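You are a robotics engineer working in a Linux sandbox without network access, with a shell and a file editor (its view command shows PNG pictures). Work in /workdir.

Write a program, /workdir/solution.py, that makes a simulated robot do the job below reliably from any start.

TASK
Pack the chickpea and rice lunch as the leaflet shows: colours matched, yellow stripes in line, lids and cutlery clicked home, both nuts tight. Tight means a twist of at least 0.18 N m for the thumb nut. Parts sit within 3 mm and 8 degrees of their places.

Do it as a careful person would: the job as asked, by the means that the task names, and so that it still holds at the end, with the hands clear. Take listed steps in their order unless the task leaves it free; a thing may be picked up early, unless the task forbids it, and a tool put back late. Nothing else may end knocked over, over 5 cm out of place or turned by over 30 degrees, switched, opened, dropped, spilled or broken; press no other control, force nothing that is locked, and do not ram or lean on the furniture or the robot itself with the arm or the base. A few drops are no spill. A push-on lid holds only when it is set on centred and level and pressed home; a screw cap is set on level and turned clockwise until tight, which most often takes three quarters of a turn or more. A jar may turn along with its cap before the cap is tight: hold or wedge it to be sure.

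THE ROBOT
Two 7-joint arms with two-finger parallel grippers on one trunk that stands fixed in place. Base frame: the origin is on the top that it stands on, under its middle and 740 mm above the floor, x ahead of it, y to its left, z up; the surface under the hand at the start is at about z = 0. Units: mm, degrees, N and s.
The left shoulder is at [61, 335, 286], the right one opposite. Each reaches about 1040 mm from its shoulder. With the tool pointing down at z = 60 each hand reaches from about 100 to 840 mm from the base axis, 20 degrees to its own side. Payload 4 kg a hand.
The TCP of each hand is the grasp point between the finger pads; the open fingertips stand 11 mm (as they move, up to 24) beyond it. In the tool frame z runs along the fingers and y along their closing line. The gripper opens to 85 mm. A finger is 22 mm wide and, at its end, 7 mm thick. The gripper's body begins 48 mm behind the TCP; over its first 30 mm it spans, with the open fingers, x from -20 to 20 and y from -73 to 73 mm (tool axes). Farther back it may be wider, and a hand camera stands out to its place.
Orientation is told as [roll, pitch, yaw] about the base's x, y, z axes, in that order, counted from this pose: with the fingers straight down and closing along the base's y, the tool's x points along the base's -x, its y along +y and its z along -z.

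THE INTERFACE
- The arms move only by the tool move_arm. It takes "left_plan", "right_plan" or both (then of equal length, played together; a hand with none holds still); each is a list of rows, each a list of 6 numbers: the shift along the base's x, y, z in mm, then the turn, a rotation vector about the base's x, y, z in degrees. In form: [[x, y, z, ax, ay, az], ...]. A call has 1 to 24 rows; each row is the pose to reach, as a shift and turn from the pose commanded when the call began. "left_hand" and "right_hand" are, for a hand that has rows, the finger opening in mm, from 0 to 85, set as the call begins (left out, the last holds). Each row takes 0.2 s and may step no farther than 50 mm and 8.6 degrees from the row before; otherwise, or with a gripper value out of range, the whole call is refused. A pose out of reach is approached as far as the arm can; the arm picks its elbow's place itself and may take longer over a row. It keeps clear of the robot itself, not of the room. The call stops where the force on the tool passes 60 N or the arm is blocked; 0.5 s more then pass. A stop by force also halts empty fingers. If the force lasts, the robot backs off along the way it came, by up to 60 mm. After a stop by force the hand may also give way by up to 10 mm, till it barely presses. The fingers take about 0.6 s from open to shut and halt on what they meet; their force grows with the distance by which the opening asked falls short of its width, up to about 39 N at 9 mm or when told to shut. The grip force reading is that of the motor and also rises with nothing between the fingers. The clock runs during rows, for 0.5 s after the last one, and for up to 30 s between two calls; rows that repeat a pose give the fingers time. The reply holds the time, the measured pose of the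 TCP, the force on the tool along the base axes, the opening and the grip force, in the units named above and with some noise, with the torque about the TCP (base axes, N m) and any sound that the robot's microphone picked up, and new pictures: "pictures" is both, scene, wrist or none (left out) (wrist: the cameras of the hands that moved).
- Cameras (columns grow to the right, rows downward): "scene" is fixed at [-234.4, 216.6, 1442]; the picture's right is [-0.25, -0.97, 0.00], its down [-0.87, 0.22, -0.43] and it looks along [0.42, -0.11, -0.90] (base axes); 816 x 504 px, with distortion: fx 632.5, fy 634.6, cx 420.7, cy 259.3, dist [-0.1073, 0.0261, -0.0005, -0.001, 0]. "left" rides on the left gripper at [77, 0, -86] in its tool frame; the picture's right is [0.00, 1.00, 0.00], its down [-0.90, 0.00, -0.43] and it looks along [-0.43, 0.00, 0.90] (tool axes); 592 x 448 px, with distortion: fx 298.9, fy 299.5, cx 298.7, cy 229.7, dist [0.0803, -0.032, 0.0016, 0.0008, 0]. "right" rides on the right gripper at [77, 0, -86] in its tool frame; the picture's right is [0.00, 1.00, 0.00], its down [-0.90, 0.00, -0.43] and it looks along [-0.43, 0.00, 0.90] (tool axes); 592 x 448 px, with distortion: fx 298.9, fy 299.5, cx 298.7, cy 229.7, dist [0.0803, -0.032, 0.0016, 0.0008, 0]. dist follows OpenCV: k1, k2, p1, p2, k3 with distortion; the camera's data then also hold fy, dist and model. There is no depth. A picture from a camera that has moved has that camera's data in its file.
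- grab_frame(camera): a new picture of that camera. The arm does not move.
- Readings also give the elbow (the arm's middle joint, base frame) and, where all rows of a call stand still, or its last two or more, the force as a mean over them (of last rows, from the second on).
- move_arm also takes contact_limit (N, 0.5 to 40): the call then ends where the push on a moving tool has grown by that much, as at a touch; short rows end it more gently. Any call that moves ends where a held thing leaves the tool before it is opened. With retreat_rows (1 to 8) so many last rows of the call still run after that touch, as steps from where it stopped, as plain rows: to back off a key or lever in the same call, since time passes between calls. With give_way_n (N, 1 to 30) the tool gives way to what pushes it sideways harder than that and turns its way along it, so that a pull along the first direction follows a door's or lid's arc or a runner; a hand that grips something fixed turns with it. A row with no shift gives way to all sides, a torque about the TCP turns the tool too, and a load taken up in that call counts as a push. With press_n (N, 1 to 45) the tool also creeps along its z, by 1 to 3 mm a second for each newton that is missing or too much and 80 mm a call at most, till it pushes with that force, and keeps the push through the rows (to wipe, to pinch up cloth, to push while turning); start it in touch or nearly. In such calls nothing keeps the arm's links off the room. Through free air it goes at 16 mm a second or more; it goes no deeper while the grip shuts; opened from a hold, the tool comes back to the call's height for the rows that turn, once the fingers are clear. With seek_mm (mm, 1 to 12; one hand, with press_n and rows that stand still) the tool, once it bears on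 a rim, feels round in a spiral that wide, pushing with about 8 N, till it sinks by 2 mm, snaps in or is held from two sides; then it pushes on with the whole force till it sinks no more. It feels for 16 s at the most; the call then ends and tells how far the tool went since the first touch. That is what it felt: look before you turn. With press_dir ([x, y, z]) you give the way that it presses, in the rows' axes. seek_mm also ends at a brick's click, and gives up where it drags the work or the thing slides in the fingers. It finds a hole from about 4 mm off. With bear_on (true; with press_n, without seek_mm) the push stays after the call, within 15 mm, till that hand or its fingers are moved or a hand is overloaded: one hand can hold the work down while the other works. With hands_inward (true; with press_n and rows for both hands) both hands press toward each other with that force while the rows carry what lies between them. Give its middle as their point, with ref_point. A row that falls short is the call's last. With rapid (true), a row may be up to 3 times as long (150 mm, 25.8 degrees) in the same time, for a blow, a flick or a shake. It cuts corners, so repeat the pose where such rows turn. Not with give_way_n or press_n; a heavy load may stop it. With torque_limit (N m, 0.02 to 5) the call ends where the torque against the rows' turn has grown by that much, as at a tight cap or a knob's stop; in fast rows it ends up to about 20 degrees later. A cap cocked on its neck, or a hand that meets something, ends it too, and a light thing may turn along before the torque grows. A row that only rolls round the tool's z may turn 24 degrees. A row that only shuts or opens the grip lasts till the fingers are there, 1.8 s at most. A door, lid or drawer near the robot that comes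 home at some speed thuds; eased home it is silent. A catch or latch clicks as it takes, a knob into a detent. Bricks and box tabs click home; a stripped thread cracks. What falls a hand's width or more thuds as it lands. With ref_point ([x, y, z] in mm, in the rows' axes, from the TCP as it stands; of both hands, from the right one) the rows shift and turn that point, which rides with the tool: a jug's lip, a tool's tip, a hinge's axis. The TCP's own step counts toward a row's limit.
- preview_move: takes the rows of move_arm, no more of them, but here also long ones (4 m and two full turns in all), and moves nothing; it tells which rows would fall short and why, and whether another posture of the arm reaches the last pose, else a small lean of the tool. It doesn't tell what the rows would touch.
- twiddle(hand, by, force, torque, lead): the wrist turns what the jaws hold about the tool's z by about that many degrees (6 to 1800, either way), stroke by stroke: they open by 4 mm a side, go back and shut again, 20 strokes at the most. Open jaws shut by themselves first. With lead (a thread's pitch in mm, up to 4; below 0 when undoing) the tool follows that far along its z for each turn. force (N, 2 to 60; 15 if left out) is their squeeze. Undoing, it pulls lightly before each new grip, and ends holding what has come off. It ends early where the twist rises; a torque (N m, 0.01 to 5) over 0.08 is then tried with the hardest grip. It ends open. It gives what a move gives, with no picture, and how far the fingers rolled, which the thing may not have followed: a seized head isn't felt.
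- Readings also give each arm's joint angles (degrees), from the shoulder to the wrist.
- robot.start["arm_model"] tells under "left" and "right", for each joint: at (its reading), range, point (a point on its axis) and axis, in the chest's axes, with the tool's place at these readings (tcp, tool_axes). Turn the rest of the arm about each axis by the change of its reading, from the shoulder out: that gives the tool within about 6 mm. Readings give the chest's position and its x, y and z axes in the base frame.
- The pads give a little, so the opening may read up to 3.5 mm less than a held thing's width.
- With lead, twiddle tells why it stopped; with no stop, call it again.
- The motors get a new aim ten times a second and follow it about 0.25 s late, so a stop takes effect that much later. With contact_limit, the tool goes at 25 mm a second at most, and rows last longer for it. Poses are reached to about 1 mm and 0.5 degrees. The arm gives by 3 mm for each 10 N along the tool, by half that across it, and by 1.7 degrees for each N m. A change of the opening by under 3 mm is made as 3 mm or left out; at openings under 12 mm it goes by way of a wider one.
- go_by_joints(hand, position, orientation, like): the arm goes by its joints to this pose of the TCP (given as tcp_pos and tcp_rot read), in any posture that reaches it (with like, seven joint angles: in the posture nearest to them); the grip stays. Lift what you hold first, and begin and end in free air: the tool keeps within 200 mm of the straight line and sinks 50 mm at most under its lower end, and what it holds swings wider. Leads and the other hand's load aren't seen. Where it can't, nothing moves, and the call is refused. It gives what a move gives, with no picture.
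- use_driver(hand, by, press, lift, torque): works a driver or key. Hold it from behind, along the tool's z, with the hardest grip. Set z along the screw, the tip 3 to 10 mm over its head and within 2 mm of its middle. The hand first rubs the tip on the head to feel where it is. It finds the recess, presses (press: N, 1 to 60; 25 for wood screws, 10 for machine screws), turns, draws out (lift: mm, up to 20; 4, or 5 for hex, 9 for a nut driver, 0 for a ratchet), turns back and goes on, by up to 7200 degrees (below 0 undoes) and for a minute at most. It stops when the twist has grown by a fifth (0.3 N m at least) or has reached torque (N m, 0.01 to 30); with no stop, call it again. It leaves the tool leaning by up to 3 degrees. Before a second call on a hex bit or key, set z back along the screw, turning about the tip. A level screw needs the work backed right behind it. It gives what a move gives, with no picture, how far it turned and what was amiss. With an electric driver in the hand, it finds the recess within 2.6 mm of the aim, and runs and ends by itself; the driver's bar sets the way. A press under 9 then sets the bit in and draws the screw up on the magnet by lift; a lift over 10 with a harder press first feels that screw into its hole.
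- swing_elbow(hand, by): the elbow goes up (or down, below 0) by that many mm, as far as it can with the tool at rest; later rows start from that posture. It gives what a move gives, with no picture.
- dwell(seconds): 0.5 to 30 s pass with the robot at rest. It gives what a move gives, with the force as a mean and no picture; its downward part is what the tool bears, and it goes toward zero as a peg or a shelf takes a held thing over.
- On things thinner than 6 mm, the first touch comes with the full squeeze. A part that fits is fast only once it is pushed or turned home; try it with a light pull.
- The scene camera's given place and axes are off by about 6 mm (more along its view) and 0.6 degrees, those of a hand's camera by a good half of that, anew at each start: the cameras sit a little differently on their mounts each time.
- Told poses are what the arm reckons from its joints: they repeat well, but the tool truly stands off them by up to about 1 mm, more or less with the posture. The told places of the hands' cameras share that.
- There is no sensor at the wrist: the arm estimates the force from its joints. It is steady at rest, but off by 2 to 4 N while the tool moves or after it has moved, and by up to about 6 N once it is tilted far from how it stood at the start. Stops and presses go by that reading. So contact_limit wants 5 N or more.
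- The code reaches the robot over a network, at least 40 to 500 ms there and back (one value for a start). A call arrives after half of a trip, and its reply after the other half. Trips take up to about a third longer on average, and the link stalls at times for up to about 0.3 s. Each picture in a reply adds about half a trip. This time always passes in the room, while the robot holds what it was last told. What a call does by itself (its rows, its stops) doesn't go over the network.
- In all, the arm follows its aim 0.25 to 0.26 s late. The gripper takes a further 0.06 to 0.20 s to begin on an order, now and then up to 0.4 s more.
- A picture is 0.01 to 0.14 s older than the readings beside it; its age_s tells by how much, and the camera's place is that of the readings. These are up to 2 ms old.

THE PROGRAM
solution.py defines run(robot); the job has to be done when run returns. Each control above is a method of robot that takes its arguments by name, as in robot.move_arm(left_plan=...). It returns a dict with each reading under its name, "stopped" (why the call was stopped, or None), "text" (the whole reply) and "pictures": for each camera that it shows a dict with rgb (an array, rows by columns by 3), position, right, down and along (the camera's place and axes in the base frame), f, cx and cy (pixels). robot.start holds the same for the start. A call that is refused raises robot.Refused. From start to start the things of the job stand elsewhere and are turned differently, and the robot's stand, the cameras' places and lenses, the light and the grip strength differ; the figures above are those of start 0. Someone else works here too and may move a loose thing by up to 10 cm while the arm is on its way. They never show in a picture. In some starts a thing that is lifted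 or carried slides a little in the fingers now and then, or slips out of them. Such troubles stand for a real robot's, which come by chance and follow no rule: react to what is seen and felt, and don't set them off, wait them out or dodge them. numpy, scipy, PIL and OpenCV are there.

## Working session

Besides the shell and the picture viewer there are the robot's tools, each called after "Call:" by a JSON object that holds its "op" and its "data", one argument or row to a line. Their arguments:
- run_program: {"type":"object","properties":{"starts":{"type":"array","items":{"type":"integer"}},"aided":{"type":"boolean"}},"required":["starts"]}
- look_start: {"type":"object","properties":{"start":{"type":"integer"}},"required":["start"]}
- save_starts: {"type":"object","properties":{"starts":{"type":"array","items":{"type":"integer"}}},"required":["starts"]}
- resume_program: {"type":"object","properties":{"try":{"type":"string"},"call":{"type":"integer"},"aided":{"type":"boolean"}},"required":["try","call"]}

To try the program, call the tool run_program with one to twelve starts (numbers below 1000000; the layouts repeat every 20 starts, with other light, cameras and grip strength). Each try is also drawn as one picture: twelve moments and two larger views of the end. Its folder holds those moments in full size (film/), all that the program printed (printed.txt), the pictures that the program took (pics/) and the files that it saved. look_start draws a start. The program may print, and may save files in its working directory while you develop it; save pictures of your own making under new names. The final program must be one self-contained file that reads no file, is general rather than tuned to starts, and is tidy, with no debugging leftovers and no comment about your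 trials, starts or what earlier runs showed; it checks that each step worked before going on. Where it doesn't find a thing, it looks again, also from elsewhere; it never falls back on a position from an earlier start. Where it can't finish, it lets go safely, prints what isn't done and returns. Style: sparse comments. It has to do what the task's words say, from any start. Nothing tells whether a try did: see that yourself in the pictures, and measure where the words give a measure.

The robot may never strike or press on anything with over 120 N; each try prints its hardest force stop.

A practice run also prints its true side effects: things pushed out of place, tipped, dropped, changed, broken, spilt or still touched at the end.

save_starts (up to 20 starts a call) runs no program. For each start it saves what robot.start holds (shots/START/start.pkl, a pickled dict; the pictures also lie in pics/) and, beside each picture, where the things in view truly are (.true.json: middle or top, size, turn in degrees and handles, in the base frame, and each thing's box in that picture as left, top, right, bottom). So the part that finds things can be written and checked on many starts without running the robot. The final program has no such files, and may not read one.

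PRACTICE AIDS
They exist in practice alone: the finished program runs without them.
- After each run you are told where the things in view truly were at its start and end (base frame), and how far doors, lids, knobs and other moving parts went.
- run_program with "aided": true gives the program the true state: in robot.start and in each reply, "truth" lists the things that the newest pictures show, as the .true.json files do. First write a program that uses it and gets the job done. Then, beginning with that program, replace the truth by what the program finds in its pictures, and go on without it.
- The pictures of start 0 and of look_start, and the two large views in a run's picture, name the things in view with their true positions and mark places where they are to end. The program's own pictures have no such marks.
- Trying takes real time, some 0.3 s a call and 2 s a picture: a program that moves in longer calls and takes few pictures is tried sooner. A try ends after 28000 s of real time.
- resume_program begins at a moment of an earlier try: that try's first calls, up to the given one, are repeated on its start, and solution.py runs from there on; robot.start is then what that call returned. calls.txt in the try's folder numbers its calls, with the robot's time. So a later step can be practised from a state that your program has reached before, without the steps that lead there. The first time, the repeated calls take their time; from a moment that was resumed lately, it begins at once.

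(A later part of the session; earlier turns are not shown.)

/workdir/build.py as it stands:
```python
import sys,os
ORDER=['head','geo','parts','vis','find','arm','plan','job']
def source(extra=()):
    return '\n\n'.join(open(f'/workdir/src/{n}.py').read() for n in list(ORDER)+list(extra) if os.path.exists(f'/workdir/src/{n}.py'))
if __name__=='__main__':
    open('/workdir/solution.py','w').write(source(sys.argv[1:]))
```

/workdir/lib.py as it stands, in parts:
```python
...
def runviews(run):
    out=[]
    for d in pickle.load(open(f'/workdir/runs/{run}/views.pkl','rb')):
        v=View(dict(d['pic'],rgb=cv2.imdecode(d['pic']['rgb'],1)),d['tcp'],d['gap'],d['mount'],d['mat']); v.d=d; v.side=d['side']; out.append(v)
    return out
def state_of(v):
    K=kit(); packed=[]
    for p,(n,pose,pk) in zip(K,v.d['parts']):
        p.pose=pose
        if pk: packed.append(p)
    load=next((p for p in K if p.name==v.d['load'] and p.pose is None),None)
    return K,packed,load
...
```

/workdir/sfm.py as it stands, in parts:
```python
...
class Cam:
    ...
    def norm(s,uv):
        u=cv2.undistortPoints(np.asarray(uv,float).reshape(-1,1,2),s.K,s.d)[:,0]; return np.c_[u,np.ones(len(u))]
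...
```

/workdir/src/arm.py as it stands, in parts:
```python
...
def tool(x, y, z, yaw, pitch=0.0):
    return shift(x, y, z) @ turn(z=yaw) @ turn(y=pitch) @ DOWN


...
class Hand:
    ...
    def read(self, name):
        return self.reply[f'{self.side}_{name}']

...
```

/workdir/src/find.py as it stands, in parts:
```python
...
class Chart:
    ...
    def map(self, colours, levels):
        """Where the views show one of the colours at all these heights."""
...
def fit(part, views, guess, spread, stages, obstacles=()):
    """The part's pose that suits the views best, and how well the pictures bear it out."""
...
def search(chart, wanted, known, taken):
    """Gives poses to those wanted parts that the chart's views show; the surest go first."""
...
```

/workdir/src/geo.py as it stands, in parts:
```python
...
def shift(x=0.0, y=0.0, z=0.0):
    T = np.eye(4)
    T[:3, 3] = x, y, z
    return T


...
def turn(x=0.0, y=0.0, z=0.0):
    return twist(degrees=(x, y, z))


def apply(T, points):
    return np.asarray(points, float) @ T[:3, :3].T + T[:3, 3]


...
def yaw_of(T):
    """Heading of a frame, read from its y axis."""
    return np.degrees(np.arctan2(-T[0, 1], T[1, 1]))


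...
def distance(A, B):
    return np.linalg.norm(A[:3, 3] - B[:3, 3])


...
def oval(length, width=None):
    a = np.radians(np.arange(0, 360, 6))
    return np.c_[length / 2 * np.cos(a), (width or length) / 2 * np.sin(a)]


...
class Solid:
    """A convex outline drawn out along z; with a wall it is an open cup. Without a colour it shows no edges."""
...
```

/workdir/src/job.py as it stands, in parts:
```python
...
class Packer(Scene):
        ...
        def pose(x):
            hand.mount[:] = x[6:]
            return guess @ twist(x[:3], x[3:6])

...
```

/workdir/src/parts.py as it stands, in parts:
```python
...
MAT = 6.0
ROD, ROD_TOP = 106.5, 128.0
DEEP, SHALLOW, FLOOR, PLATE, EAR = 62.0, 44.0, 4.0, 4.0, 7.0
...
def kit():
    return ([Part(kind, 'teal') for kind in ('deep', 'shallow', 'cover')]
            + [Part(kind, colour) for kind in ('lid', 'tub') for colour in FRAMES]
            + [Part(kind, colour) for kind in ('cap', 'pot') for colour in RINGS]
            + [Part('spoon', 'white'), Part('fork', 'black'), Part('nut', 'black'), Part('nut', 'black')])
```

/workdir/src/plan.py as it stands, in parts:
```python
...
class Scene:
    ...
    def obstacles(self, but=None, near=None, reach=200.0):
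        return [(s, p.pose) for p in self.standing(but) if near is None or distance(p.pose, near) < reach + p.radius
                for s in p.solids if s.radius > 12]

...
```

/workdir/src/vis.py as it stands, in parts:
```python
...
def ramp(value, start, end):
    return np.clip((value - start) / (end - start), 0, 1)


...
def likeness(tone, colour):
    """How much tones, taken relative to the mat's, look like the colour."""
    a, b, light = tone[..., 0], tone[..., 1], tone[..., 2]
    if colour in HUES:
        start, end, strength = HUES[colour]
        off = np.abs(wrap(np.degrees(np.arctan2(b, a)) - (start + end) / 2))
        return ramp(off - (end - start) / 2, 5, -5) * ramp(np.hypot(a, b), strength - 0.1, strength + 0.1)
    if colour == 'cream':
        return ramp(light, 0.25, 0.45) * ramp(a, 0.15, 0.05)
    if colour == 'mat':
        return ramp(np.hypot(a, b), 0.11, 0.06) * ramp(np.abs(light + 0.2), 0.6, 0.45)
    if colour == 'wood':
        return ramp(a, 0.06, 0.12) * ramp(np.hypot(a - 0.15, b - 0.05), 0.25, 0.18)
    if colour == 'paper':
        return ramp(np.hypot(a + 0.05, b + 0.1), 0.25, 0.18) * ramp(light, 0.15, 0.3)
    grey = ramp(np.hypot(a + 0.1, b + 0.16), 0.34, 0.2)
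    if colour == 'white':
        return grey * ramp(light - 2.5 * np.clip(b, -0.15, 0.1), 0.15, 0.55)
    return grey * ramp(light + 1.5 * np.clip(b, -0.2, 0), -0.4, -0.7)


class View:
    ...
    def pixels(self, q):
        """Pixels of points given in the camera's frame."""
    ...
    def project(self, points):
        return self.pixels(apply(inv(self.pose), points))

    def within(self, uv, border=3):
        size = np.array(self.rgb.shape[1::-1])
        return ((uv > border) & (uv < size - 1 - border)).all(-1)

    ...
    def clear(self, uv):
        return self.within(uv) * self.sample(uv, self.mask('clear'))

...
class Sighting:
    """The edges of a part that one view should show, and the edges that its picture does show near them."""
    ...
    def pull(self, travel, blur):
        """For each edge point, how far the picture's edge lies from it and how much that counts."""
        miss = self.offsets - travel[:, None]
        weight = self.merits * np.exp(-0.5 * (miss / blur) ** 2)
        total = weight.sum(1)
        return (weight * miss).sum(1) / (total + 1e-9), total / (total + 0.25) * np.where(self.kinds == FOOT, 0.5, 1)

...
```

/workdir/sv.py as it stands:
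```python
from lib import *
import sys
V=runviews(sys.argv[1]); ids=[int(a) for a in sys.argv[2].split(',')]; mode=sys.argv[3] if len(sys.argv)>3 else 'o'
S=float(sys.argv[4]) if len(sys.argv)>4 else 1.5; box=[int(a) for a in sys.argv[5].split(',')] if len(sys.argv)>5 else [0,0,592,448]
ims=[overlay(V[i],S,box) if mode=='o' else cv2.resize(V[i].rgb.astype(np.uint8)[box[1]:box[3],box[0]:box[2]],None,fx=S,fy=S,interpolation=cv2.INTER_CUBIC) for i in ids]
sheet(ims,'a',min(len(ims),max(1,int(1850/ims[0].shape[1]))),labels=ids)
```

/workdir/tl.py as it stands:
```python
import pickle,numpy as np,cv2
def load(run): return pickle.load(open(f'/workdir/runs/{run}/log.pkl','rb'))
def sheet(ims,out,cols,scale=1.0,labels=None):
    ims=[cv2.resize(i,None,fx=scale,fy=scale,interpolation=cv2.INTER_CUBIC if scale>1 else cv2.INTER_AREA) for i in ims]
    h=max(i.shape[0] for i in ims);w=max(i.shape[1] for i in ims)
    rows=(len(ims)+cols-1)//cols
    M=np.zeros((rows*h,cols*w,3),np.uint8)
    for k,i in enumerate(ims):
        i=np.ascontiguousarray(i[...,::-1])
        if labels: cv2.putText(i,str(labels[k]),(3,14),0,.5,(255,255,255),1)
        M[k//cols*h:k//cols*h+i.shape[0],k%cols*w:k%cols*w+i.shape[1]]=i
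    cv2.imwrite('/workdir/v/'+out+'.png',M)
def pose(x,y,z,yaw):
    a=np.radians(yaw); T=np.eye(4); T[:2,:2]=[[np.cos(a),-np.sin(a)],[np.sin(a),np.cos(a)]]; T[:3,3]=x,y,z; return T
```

```bash
cd /workdir; awk '/^9[012] /{p=1} p' runs/015_start0/replies.txt | grep -vE "^left_|chest" | cut -c1-200; sed -n '/===== cover/,$p' runs/015_start4/log.txt | grep -E "=====|view|hover|^box|^load" | cut -c1-90 | head -70
```

```text
90 move_arm {'contact_limit': 8} => t: 227.2
right_tcp_pos: [474.8, -239.7, 50.4]
right_tcp_rot: [-0.1, 0.1, -90.1]
right_force: [1.6, 0.8, -0.9]
right_moment: [-0.18, 0.29, 0.11]
right_finger_gap: 26.9
right_grip_force: 0.1
right_joint angles: [1.1, 38.2, -15.8, 109.4, 17.0, 34.7, 62.2]
right_elbow: [319.1, -330.8, 617.0]
right joints allow a turn about the tool's z of: [310.0, -160.0]
91 move_arm {'right_hand': 0.0} => t: 228.7
right_tcp_pos: [474.9, -239.8, 50.6]
right_tcp_rot: [-0.1, 0.1, -90.1]
right_force: [1.3, -0.6, -1.3]
right_mean force: [1.23, 0.32, -0.38]
right_moment: [0.03, 0.11, 0.08]
right_finger_gap: 12.0
right_grip_force: 38.9
right_joint angles: [1.1, 38.2, -15.8, 109.4, 17.0, 34.7, 62.1]
right_elbow: [318.9, -331.0, 618.0]
right joints allow a turn about the tool's z of: [310.0, -160.0]
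92 move_arm {'pictures': 'wrist'} => t: 230.3
right_tcp_pos: [475.5, -240.2, 90.5]
right_tcp_rot: [0.0, 0.2, -90.1]
right_force: [-0.4, 0.6, -2.1]
right_mean force: [-0.56, 0.5, -1.41]
right_moment: [-0.23, 0.03, 0.07]
right_finger_gap: 0.0
right_grip_force: 30.7
right_joint angles: [-0.6, 33.9, -18.1, 107.6, 15.0, 40.9, 63.8]
right_elbow: [293.2, -338.0, 636.0]
right joints allow a turn about the tool's z of: [310.0, -160.0]
stopped in row 5 (right hand): the held thing left the tool; the commanded pose is now the measured one
===== cover 0.27 right [0.0 0.0 44.5 y-0.0 t0.0]
  view 26 call 84 right [461.3 -256.7 159.4 y-97.2 t0.2] (-0.06 0.15 -1.09) [7, 24, -4, 10
  view 27 call 86 right [467.6 -202.2 110.9 y-97.2 t0.6] (0.20 0.13 0.02) [15, 30, -3, 107
  view 28 call 92 right [466.6 -212.7 90.5 y-97.2 t0.4] (0.49 -0.18 -0.04) [14, 32, -3, 10
load cover (0.07 0.67 -0.37 -0.07 0.01 -0.13) 0.44 303
  view 29 call 94 right [465.3 151.8 186.3 y-89.8 t0.5] (0.30 0.29 -0.08) [47, 50, -7, 52,
load cover (0.06 0.04 -0.29 -0.02 0.04 0.00) 0.50 304
box [463.3 151.9 6.0 y-88.1 t0.0] [-0.4 -1.5 0.0 y1.2 t0.0] 0.14
    hover [-0.4 0.4 30.2 y-0.2 t0.2] F [-0.6, 2.0, -1.7] M [-0.21, -0.21, -0.08] gap 12.20
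  view 30 call 95 right [465.3 151.9 181.8 y-89.8 t0.5] (0.33 0.43 -0.29) [47, 50, -7, 53,
load cover (-0.04 -0.02 -0.19 -0.02 0.03 -0.02) 0.51 304
box [466.2 152.0 6.0 y-90.5 t0.0] [-0.5 1.5 0.0 y-1.2 t0.0] 0.15
    hover [-0.5 0.4 25.9 y-0.2 t0.2] F [-0.7, 1.7, -1.5] M [-0.14, -0.06, 0.15] gap 12.20 
  view 31 call 96 right [465.3 151.9 181.8 y-89.8 t0.5] (0.30 0.39 -0.10) [47, 50, -7, 53,
load cover (-0.01 0.01 -0.13 -0.00 0.03 0.02) 0.52 304
box [464.8 151.3 6.0 y-89.4 t0.0] [0.3 0.1 -0.0 y-0.1 t0.0] 0.02
    hover [-0.5 0.4 26.0 y-0.2 t0.2] F [-0.7, 1.7, -1.4] M [-0.15, -0.05, 0.14] gap 12.20 
  view 32 call 99 right [464.9 151.6 176.8 y-89.5 t0.6] (-0.09 0.06 0.11) [47, 50, -7, 54,
  view 33 call 102 right [464.8 167.0 242.5 y-89.5 t0.5] (0.16 0.17 -0.53) [49, 51, -7, 40
  view 34 call 104 right [465.1 111.5 272.6 y-89.5 t0.1] (0.03 -0.33 -0.43) [44, 43, -7, 5
box [464.5 150.0 6.2 y-88.9 t0.0] [1.6 -0.2 0.2 y0.4 t0.0] 0.14
===== fork 1.81 right [-18.7 0.0 28.3 y-0.0 t10.0]
  view 35 call 106 right [302.9 101.1 136.5 y-90.2 t17.3] (-0.27 -0.46 0.10) [62, 27, -3, 
  view 36 call 108 right [301.2 156.5 96.5 y-90.2 t17.3] (0.19 0.19 -0.45) [67, 36, -1, 10
  view 37 call 114 right [303.9 146.1 75.5 y-89.2 t14.4] (0.22 0.30 0.38) [54, 39, -11, 10
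load fork (0.40 -0.16 -0.02 0.00 -0.01 -0.76) 0.89 49
  view 38 call 116 right [500.1 170.2 159.9 y-89.5 t10.6] (0.27 0.28 0.32) [39, 51, -14, 5
load fork (-0.03 0.01 -0.02 0.00 -0.01 -0.08) 0.82 49
box [465.1 151.0 6.2 y-89.0 t0.0] [0.5 0.3 0.2 y0.3 t0.0] 0.50
    hover [-0.7 0.1 16.1 y-0.2 t0.4] F [-1.0, 0.9, -1.5] M [-0.19, -0.2, 0.1] gap 14.40 ai
  view 39 call 117 right [500.1 170.3 156.1 y-89.5 t10.6] (0.06 0.66 0.36) [39, 52, -14, 5
load fork (0.00 0.02 -0.02 0.00 -0.01 -0.03) 0.82 48
box [465.0 151.0 6.2 y-89.0 t0.0] [0.1 -0.1 0.0 y0.0 t0.0] 0.49
    hover [-0.9 0.3 12.3 y-0.1 t0.4] F [-1.3, 0.5, 0.1] M [-0.13, -0.17, -0.07] gap 14.40 
  view 40 call 118 right [500.1 170.4 156.2 y-89.5 t10.6] (0.16 0.85 0.46) [39, 52, -14, 5
load fork (0.01 -0.02 -0.02 0.00 -0.01 0.04) 0.83 49
box [465.1 151.0 6.2 y-88.9 t0.0] [0.0 0.1 -0.0 y0.1 t0.0] 0.50
    hover [-0.9 0.2 12.4 y-0.2 t0.4] F [-1.3, 0.6, -0.1] M [-0.14, -0.17, -0.06] gap 14.40
  view 41 call 125 right [499.6 170.0 146.3 y-89.1 t10.5] (-0.40 0.42 2.61) [39, 52, -15, 
  view 42 call 128 right [499.6 166.7 231.4 y-89.2 t0.3] (0.06 0.94 2.68) [46, 56, -11, 30
  view 43 call 130 right [500.6 111.1 261.5 y-89.2 t0.3] (0.08 -0.01 2.78) [41, 48, -12, 4
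box [465.2 151.8 6.1 y-89.2 t0.0] [-0.9 0.1 -0.1 y-0.2 t0.0] 0.63
===== spoon 2.37 right [-23.0 0.0 26.6 y-0.0 t0.0]
  view 44 call 132 right [228.4 141.9 148.2 y-31.1 t7.6] (-0.34 0.56 2.61) [57, 34, -24, 9
  view 45 call 134 right [181.8 171.9 94.3 y-30.9 t7.4] (-0.26 0.78 2.63) [66, 40, -22, 95
  view 46 call 140 right [192.1 167.0 75.6 y-31.0 t3.0] (-0.41 0.50 2.30) [61, 44, -24, 93
load spoon (-0.65 0.37 0.01 0.00 0.01 -0.47) 0.78 58
  view 47 call 142 right [427.9 173.8 163.8 y-88.9 t0.8] (-0.04 0.49 2.88) [48, 50, -13, 5
load spoon (0.02 -0.15 0.00 0.00 -0.01 0.28) 0.75 61
box [467.0 151.5 6.1 y-88.8 t0.0] [0.4 1.8 0.0 y0.3 t0.0] 0.47
    hover [-1.1 -1.8 18.8 y-0.5 t0.4] F [0.5, 2.4, -1.9] M [-0.07, 0.01, 0.0] gap 14.10 ai
  view 48 call 143 right [429.8 173.1 159.8 y-88.3 t0.9] (0.04 0.36 2.84) [48, 50, -13, 57
load spoon (0.00 -0.02 0.01 0.01 -0.01 -0.06) 0.80 61
box [467.1 151.4 6.1 y-88.9 t0.0] [0.0 0.2 0.0 y-0.0 t0.0] 0.48
    hover [-0.5 0.1 14.7 y0.2 t0.4] F [-0.2, 2.4, -2.3] M [-0.19, -0.07, -0.15] gap 14.10 
  view 49 call 144 right [429.8 173.2 159.9 y-88.3 t0.9] (-0.15 0.48 2.88) [48, 50, -13, 5
load spoon (-0.00 -0.01 0.01 0.01 -0.01 -0.01) 0.80 61
box [467.2 151.2 6.1 y-88.7 t0.0] [0.2 0.1 -0.0 y0.1 t0.0] 0.47
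    hover [-0.9 0.0 14.8 y0.1 t0.4] F [-0.2, 2.2, -2.3] M [-0.17, -0.07, -0.16] gap 14.10 
  view 50 call 151 right [430.3 173.0 146.5 y-88.2 t1.0] (0.30 0.61 1.51) [48, 51, -13, 58
  view 51 call 154 right [430.5 165.4 229.5 y-88.3 t0.2] (-0.08 0.81 2.04) [48, 48, -14, 5
  view 52 call 156 right [431.8 110.5 258.8 y-88.3 t0.2] (-0.32 0.89 1.34) [43, 40, -15, 5
box [466.1 151.4 6.2 y-89.3 t0.0] [-0.2 -1.1 0.1 y-0.6 t0.0] 0.60
===== nut 0.13 left [0.0 0.0 27.0 y-0.0 t0.0]
  view 53 call 164 left [336.6 -178.9 146.6 y1.1 t3.4] (0.22 -0.05 1.01) [50, 44, -23, 74,
  view 54 call 166 left [281.5 -179.3 94.1 y1.2 t3.5] (0.82 0.55 1.42) [55, 46, -21, 83, 2
  view 55 call 172 left [292.8 -180.3 74.3 y-2.0 t0.1] (0.84 -0.15 1.29) [53, 50, -22, 79,
load nut (-1.02 -0.13 -0.01 0.00 -0.01 -0.03) 0.56 44
  view 56 call 176 left [465.8 258.2 171.6 y-134.3 t0.1] (0.80 -0.05 1.09) [32, 24, 31, 10
load nut (-0.36 0.06 0.01 -0.00 0.00 -0.01) 0.66 44
```

```bash
cd /workdir; python3 sv.py 015_start4 31,33,40,58 o 1.55
```

```text
(no output)
```

View /workdir/v/a.png

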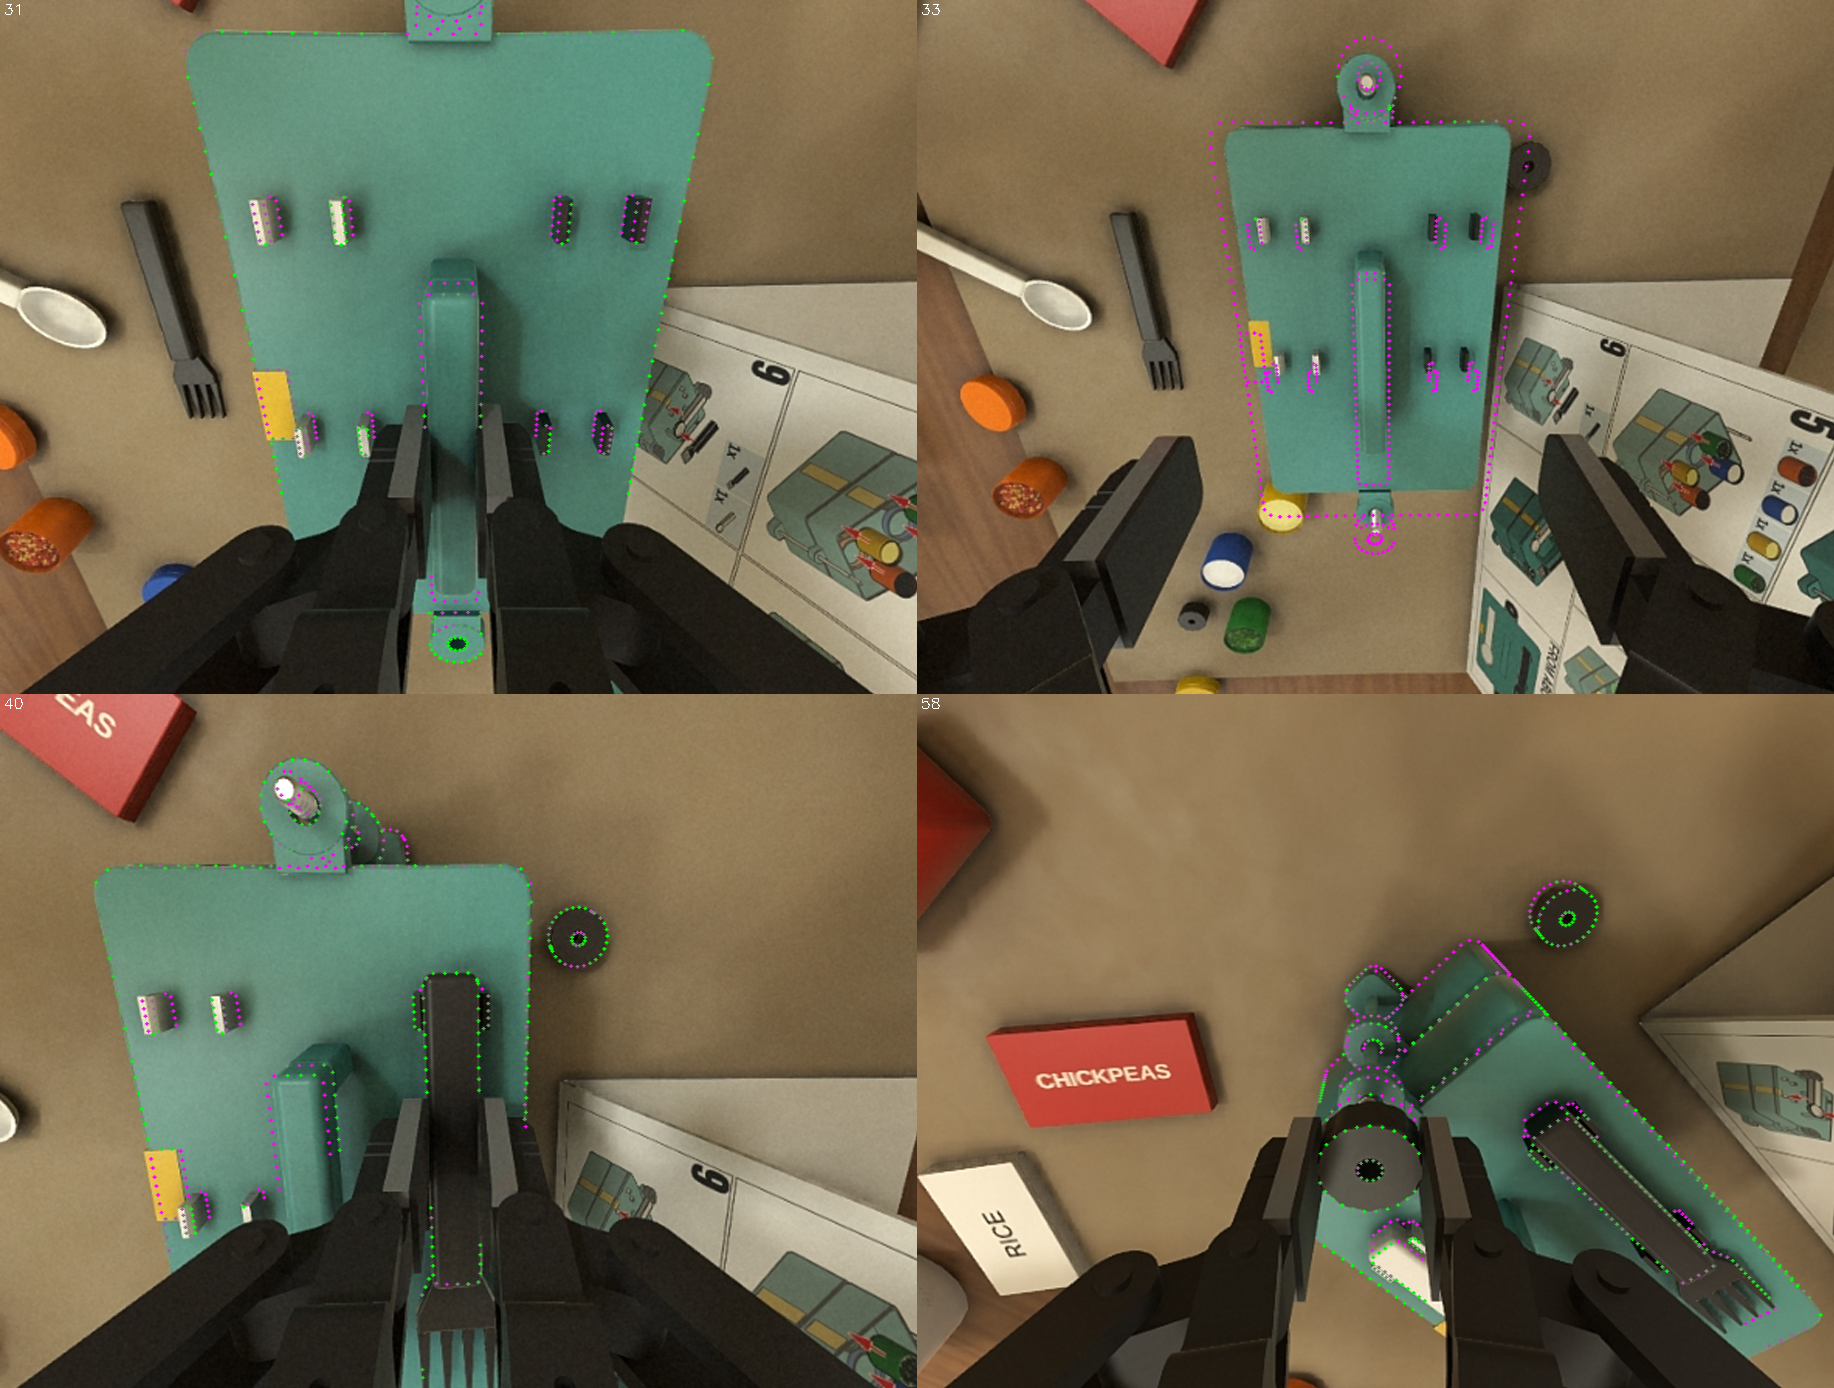

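```bash
cd /workdir; cat > t8.py <<'E'
from lib import *
ims=[];lab=[]
for run,ids in (('015_start4',[24,25,33,38,40,42,47,51,52,60,61,67,68]),('015_start0',[24,25]),('014_start4',[97,110])):
    V=runviews(run)
    for i in ids:
        if i>=len(V): continue
        v=V[i]; K,packed,load=state_of(v)
        for s in (-1,1):
            p=apply(K[0].pose,[(s*ROD,0,ROD_TOP-5)]); uv=v.project(p)
            if v.clear(uv[None])[0,0]>0.5 and v.within(uv,24)[0]:
                d=np.linalg.norm(p-v.pose[:3,3]); r=int(min(18*300/d,24+0*d)); u=np.round(uv[0]).astype(int)
                im=cv2.resize(v.rgb.astype(np.uint8)[u[1]-r:u[1]+r,u[0]-r:u[0]+r],(260,260),interpolation=cv2.INTER_CUBIC)
                ims.append(im); lab.append(f'{run[:3]} {i} d{d:.0f}')
sheet(ims[:28],'a',7,labels=lab[:28])
E
python3 t8.py
```

```text
(no output)
```

View /workdir/v/a.png

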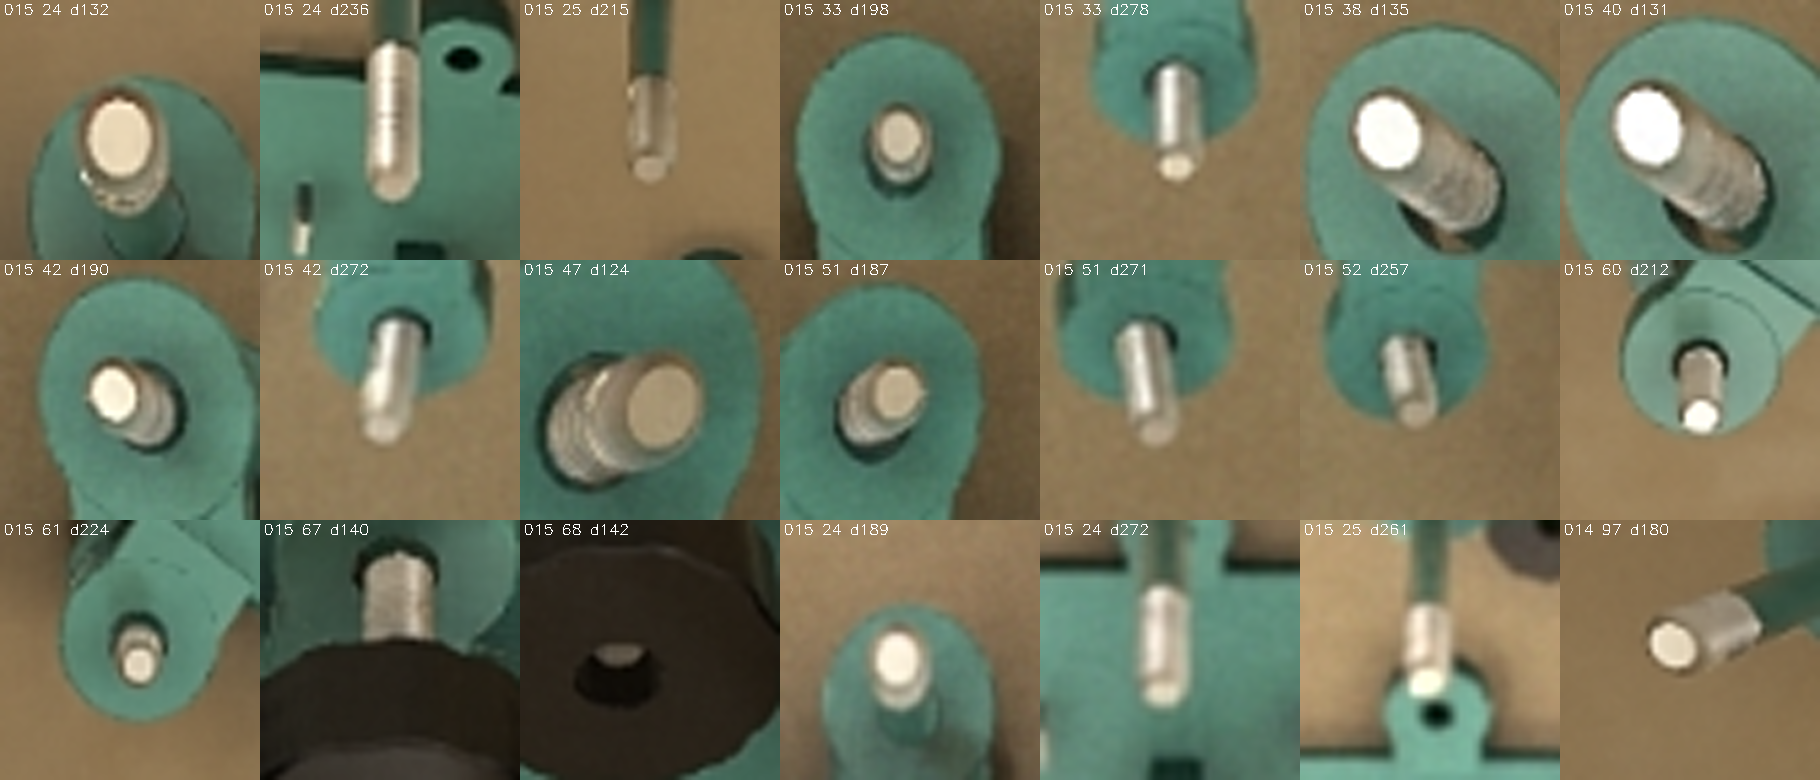

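```bash
cd /workdir; python3 - <<'E'
p='src/vis.py'; s=open(p).read()
s=s.replace("    if colour == 'cream':","    if colour == 'steel':\n        return ramp(a, -0.25, -0.12) * ramp(light, -0.7, -0.4)\n    if colour == 'cream':")
open(p,'w').write(s)
E
cat > t9.py <<'E'
from lib import *
from types import SimpleNamespace as NS
def tip(d=5.2,top=128.0):
    at=np.eye(4)
    return NS(solids=[Solid(oval(d),115,top-0.3,'steel',at)],height=top,colour='steel',looks=('steel',))
for run,ids in (('015_start4',[24,25,33,34,38,39,40,42,43,47,48,51,52,60,61]),('015_start0',[24,25])):
    V=runviews(run)
    for i in ids:
        v=V[i]; K,packed,load=state_of(v); out=[]
        for s in (-1,1):
            g=K[0].pose@shift(s*ROD); obs=[(x,v.tool@v.d['hold']) for x in load.solids] if load else []
            for d in (5.2,5.6):
                p,sup=fit(tip(d),[v],g,(1.5,1.5,.01,.01,.01,.01),(3,2,1,1),obs)
                if sup>0: out.append(f'{s:+d} {p[0,3]:.1f} {p[1,3]:.1f} s{sup:.2f}')
        print(run,i,v.side,np.round(apply(K[0].pose,[(-ROD,0,0),(ROD,0,0)])[:,:2].ravel(),1),' | '.join(out))
E
python3 t9.py
```

```text
015_start4 24 left [463.4 258.  466.1  45. ] -1 462.9 256.6 s0.83 | -1 462.7 256.9 s0.85 | +1 466.3 44.3 s0.75 | +1 466.3 44.5 s0.74
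015_start4 25 left [463.4 258.  466.1  45. ] +1 466.1 44.1 s0.48 | +1 466.2 44.8 s0.49
015_start4 33 right [463.4 258.  466.1  45. ] -1 462.7 256.5 s0.81 | -1 462.6 256.3 s0.80 | +1 467.0 44.4 s0.77 | +1 467.0 44.4 s0.74
015_start4 34 right [463.4 258.  466.1  45. ] +1 466.3 44.5 s0.77 | +1 466.3 44.7 s0.76
015_start4 38 right [463.4 258.  466.1  45. ] -1 462.6 256.4 s0.66 | -1 462.7 256.2 s0.69
015_start4 39 right [463.2 257.5 466.9  44.6] -1 462.6 256.2 s0.64 | -1 462.6 256.1 s0.71
015_start4 40 right [463.1 257.4 466.9  44.5] -1 462.7 256.2 s0.66 | -1 462.7 256.1 s0.71
015_start4 42 right [463.1 257.4 467.1  44.5] -1 462.8 256.6 s0.84 | -1 462.9 256.6 s0.82 | +1 466.9 44.5 s0.73 | +1 466.9 44.6 s0.73
015_start4 43 right [463.1 257.4 467.1  44.5] +1 466.3 44.6 s0.78 | +1 466.3 44.6 s0.77
015_start4 47 right [463.6 258.3 466.7  45.3] -1 462.1 257.3 s0.69 | -1 462.1 257.1 s0.69
015_start4 48 right [464.8 258.  469.1  45. ] -1 462.3 257.4 s0.71 | -1 462.1 257.1 s0.77
015_start4 51 right [464.9 257.7 469.6  44.7] -1 462.0 256.6 s0.83 | -1 462.0 256.6 s0.82 | +1 467.8 44.5 s0.74 | +1 467.8 44.8 s0.69
015_start4 52 right [464.9 257.7 469.6  44.7] +1 467.2 44.6 s0.75 | +1 467.2 44.4 s0.71
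015_start4 60 left [464.  256.3 467.3  43.3] -1 462.7 256.5 s0.68 | -1 462.9 256.1 s0.70
015_start4 61 left [464.  256.3 467.3  43.3] -1 463.0 255.8 s0.88 | -1 463.1 255.8 s0.83
015_start0 24 left [474.7 166.7 475.3 -46.3] -1 473.8 165.4 s0.78 | -1 473.9 165.4 s0.65 | +1 474.4 -46.6 s0.81 | +1 474.4 -46.3 s0.80
015_start0 25 left [474.7 166.7 475.3 -46.3] +1 474.4 -47.0 s0.76 | +1 474.4 -46.9 s0.77
```

```bash
cd /workdir; sed -i 's/^ROD, ROD_TOP = 106.5, 128.0/ROD, ROD_TOP = 106.0, 128.0/' src/parts.py; cat > shape2.py <<'E'
from lib import *
import copy as cp
def refine(name, groups, classes, iters=1, reach=4, freez=False):
    """groups: list of (views, pose, obstacles(view)); classes: {label: [solid indices]}"""
    part=[p for p in kit() if p.name==name][0]
    rows=[];keys={}
    def col(k): return keys.setdefault(k,len(keys))
    for g,(views,pose,obsf) in enumerate(groups):
        pose,sup=fit(part,views,pose,(3,3,2 if freez else .02,.02,.02,2),(4,2,1.5),obsf(views[0]))
        print('group',g,np.round(pose[:3,3],1),round(yaw_of(pose),1),round(sup,2),len(views))
        for v in views:
            cam=inv(v.pose)
            for label,idx in classes.items():
                for i in idx:
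                    q=cp.copy(part); q.solids=[cp.copy(s) for s in part.solids]
                    for j,s in enumerate(q.solids):
                        if j!=i: s.colour=None
                    S=Sighting(v,q,pose,obsf(v))
                    if not S.expected: continue
                    pl=cam@pose; S.search(pl,reach); so=part.solids[i]
                    P=S.points
                    def d(dp): return ((v.pixels(apply(pl,P+.01*dp))-S.start)*S.normals).sum(1)/.01
                    loc=apply(inv(so.at),P); top=np.abs(loc[:,2]-so.high)<1e-6; low=np.abs(loc[:,2]-so.low)<1e-6
                    F={}
                    F[(g,'x')]=d(np.array([1.,0,0])); F[(g,'y')]=d(np.array([0,1.,0])); F[(g,'yaw')]=d(np.c_[-P[:,1],P[:,0],0*P[:,0]]/57.3)
                    if freez: F[(g,'z')]=d(np.array([0,0,1.]))
                    o=S.outward; inner=((loc[:,:2]-so.outline.mean(0))*o[:,:2]).sum(1)<0
                    ctr=so.middle
                    for tag,m in (('',~inner),('in',inner)):
                        sg=-1 if tag else 1
                        if len(so.outline)==60: F[(label,tag+'r')]=d(sg*o)*m
                        else:
                            F[(label,tag+'hx')]=d(sg*o*[1,0,0])*m; F[(label,tag+'hy')]=d(sg*o*[0,1,0])*m
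                    if abs(ctr[0])>1: F[(label,'cx')]=d(np.array([np.sign(ctr[0]),0,0]))
                    if abs(ctr[1])>1: F[(label,'cy')]=d(np.array([0,np.sign(ctr[1]),0]))
                    F[(label,'high')]=d(np.array([0,0,1.]))*top; F[(label,'low')]=d(np.array([0,0,1.]))*low
                    rows.append((S,{col(k):f for k,f in F.items()},label))
    n=len(keys); x=np.zeros(n); Js=[]
    for S,F,l in rows:
        J=np.zeros((S.expected,n))
        for c,f in F.items(): J[:,c]=f
        Js.append(J)
    for blur in (2.5,2,1.5,1,1,.8,.8):
        for _ in range(4):
            H=np.eye(n)/2**2; b=-x/2**2
            for (S,F,l),J in zip(rows,Js):
                m,w=S.pull(J@x,blur); H+=J.T*w@J; b+=J.T@(w*m)
            x=x+np.linalg.solve(H,b)
    sd=np.sqrt(np.diag(inv(H)))
    for label in classes:
        sup=np.concatenate([(np.minimum(S.merits/.5,1)*np.exp(-.5*(S.offsets-(J@x)[:,None])**2)).max(1) for (S,F,l),J in zip(rows,Js) if l==label] or [[0]])
        print(f'{label:8s} n{len(sup)} s{sup.mean():.2f}',' '.join(f'{k[1]} {x[c]:+.2f}({sd[c]:.2f})' for k,c in keys.items() if k[0]==label and sd[c]<1.2))
def obs_of(name):
    def f(v):
        K,packed,load=state_of(v)
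        o=[(s,p.pose) for p in K if p.pose is not None and p.name!=name and distance(p.pose,v.tool)<300 for s in p.solids if not (s.radius<12 and p.kind!='cover')]
        return o+([(s,v.tool@v.d['hold']) for s in load.solids] if load and load.name!=name else [])
    return f
def pose_of(v,name): return [p for n,p,k in v.d['parts'] if n==name][0]
def fixmount(V):
    last={v.side:v.mount for v in V}
    for v in V: v.mount=last[v.side]
    return V
E
cat > t10.py <<'E'
from shape2 import *
A=fixmount(runviews('015_start4')); B=fixmount(runviews('015_start0'))
o=obs_of('cover')
G=[([A[i] for i in (9,10,11,12,26,27)],pose_of(A[26],'cover'),o),([B[i] for i in (9,10,11,12,26,27)],pose_of(B[26],'cover'),o),
   ([A[i] for i in (33,34,38,40)],pose_of(A[38],'cover'),lambda v:[x for x in o(v)]),([A[i] for i in (42,43,47,49)],pose_of(A[38],'cover'),o),([A[i] for i in (51,52)],pose_of(A[38],'cover'),o),([A[i] for i in (56,58,60,61)],pose_of(A[56],'cover'),o)]
print(pose_of(A[38],'cover')[:3,3])
refine('cover',G,{'plate':[0],'ear':[1,2],'hole':[3,4],'handle':[5],'stripe':[8],'clipA_in':[9,14],'clipA_out':[10,13],'clipB_in':[11,16],'clipB_out':[12,15]})
E
python3 t10.py
```

```text
[463.95 150.24 112.  ]
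group 0 [ 466.3 -212.5    6. ] -97.0 0.7 6
group 1 [ 475.3 -239.8    6. ] -90.0 0.69 6
group 2 [463.9 150.1 112. ] -88.8 0.59 4
group 3 [464.9 151.1 112. ] -88.9 0.47 4
group 4 [465.  150.2 112. ] -88.8 0.63 2
group 5 [465.1 149.1 112.2] -89.0 0.6 4
plate    n2408 s0.86 hx -0.08(0.04) hy -0.10(0.03) high +0.62(0.08) low +0.32(0.54)
ear      n873 s0.69 r -0.10(0.04) cx +0.25(0.06) high +0.96(0.14) low -1.00(0.34)
hole     n379 s0.85 inr +0.06(0.04) cx +0.24(0.07) high +0.58(0.18)
handle   n1437 s0.56 hx -0.64(0.08) hy -0.62(0.03) high -1.29(0.13) low -2.19(0.30)
stripe   n437 s0.91 hx +0.06(0.11) hy +0.26(0.09) cy +0.30(0.08) high +1.55(0.25) low +1.98(0.36)
clipA_in n615 s0.67 hx +0.08(0.08) hy -0.04(0.04) cx +0.05(0.09) cy +0.03(0.05) high +1.09(0.15) low +6.58(0.62)
clipA_out n609 s0.67 hx -0.00(0.09) hy -0.19(0.05) cx +0.11(0.09) cy +0.39(0.06) high +1.68(0.16) low -0.52(0.53)
clipB_in n506 s0.69 hx -0.07(0.11) hy -0.03(0.06) cx +0.06(0.13) cy +0.12(0.06) high +1.25(0.20) low +6.08(0.66)
clipB_out n569 s0.64 hx -0.05(0.11) hy -0.15(0.06) cx -0.09(0.13) cy +0.29(0.06) high +1.79(0.18) low -0.66(0.56)
```

```bash
cd /workdir; cat > t10.py <<'E'
from shape2 import *
import re
R={r:fixmount(runviews(r)) for r in ('015_start4','015_start0','014_start4','013_start4')}
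def inspections(name):
    G=[]
    for r,V in R.items():
        L=open(f'runs/{r}/log.txt').read().split('=====')
        for sec in L[1:]:
            if sec.strip().startswith(name):
                ids=[int(a) for a in re.findall(r'view (\d+) call',sec)][:2]
                m=re.search(r'measure .*\] ([\d.]+) \[(\S+) (\S+) (\S+) y(\S+) t0.0\] ([\d.]+)',sec)
                if m and float(m[6])>float(m[1])-.04: G.append(([V[i] for i in ids],shift(*map(float,m.groups()[1:4]))@turn(z=float(m[5])),obs_of(name)))
    return G
o=obs_of('deep')
print('deep'); refine('deep',[([V[i] for i in (13,14,15,16)],pose_of(V[17],'deep'),o) for V in list(R.values())[:3]],{'body':[0],'frameW':[1],'frameR':[2],'lug':[3,4]})
print('shallow'); refine('shallow',inspections('shallow'),{'body':[0],'ear':[1,2],'hole':[3,4],'ringO':[5],'ringB':[6],'ringY':[7],'ringG':[8]})
for n in ('white tub','red tub','white lid','red lid','blue pot','yellow pot','orange pot','green pot','blue cap'):
    print(n); refine(n,inspections(n),{'body':[0]})
print('nut'); refine('nut',inspections('nut'),{'body':[0],'hole':[1]})
E
python3 t10.py | grep -v ^group
```

```text
deep
body     n3225 s0.88 hx +0.07(0.04) hy -0.07(0.03) inhx +0.20(0.04) inhy +0.08(0.03) high -0.36(0.06)
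frameW   n2462 s0.74 hx -0.03(0.05) hy +0.20(0.08) inhx +0.08(0.04) inhy +0.59(0.07) cx +0.27(0.04) high -0.03(0.13) low +8.38(0.51)
frameR   n2348 s0.85 hx -0.10(0.04) hy -0.16(0.07) inhx +0.06(0.04) inhy +0.39(0.06) cx +0.11(0.04) high +0.25(0.12) low +7.78(0.44)
lug      n157 s0.84 hx +2.45(0.80) hy -0.17(0.15) cx -2.57(0.71) high +0.91(0.63)
shallow
body     n1511 s0.87 hx +0.02(0.09) hy -0.22(0.07) inhx -0.12(0.09) inhy +0.13(0.06) high +0.19(0.15)
ear      n119 s0.72 r -0.14(0.07) cx +0.39(0.13) high +0.79(0.33) low -1.21(1.08)
hole     n48 s0.99 inr +0.17(0.07) cx +0.38(0.14) high +0.85(0.39)
ringO    n778 s0.76 r -0.42(0.07) inr -0.23(0.06) cx -0.71(0.17) cy +0.31(0.09) high +2.23(0.27) low +1.81(0.47)
ringB    n735 s0.83 r -0.72(0.06) inr +0.63(0.05) cx -0.24(0.08) cy -0.08(0.09) high +3.06(0.28) low +3.26(0.94)
ringY    n664 s0.81 r -0.42(0.07) inr -0.13(0.06) cx -0.55(0.17) cy -0.52(0.14) high +2.18(0.29) low +1.50(0.39)
ringG    n755 s0.85 r -0.28(0.06) inr -0.18(0.05) cx +0.15(0.09) cy -0.10(0.13) high +1.15(0.26) low +0.35(0.47)
white tub
body     n536 s0.81 hx -0.16(0.06) hy -0.34(0.13) inhx -2.68(1.06) inhy +0.08(0.12) high +0.96(0.29) low +1.78(1.08)
red tub
body     n667 s0.86 hx -0.17(0.06) hy -0.94(0.10) inhx -0.03(0.07) inhy -0.19(0.10) high +1.40(0.24)
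white lid
body     n411 s0.84 hx -0.11(0.06) hy -0.14(0.07) high +0.27(0.23) low +1.60(1.04)
red lid
body     n424 s0.94 hx -0.00(0.07) hy -0.01(0.11) high -0.32(0.34)
blue pot
body     n283 s0.85 r -0.09(0.08) inr -0.36(0.13) high -0.08(0.39) low +1.39(0.72)
yellow pot
body     n283 s0.97 r -0.11(0.07) inr -0.56(0.12) high +0.92(0.34) low +3.06(0.70)
orange pot
body     n287 s0.96 r -0.05(0.07) inr -0.23(0.11) high +0.74(0.33) low +2.80(0.67)
green pot
body     n143 s0.94 r -0.62(0.10) inr +0.30(0.16) high +1.10(0.45) low +0.26(0.89)
blue cap
body     n233 s0.95 r -0.72(0.07) high +0.69(0.35) low -0.45(0.60)
nut
body     n159 s0.81 r -0.06(0.08) high +0.83(0.45) low +4.44(0.88)
hole     n48 s0.97 inr +0.26(0.11) high +0.72(0.53)
```

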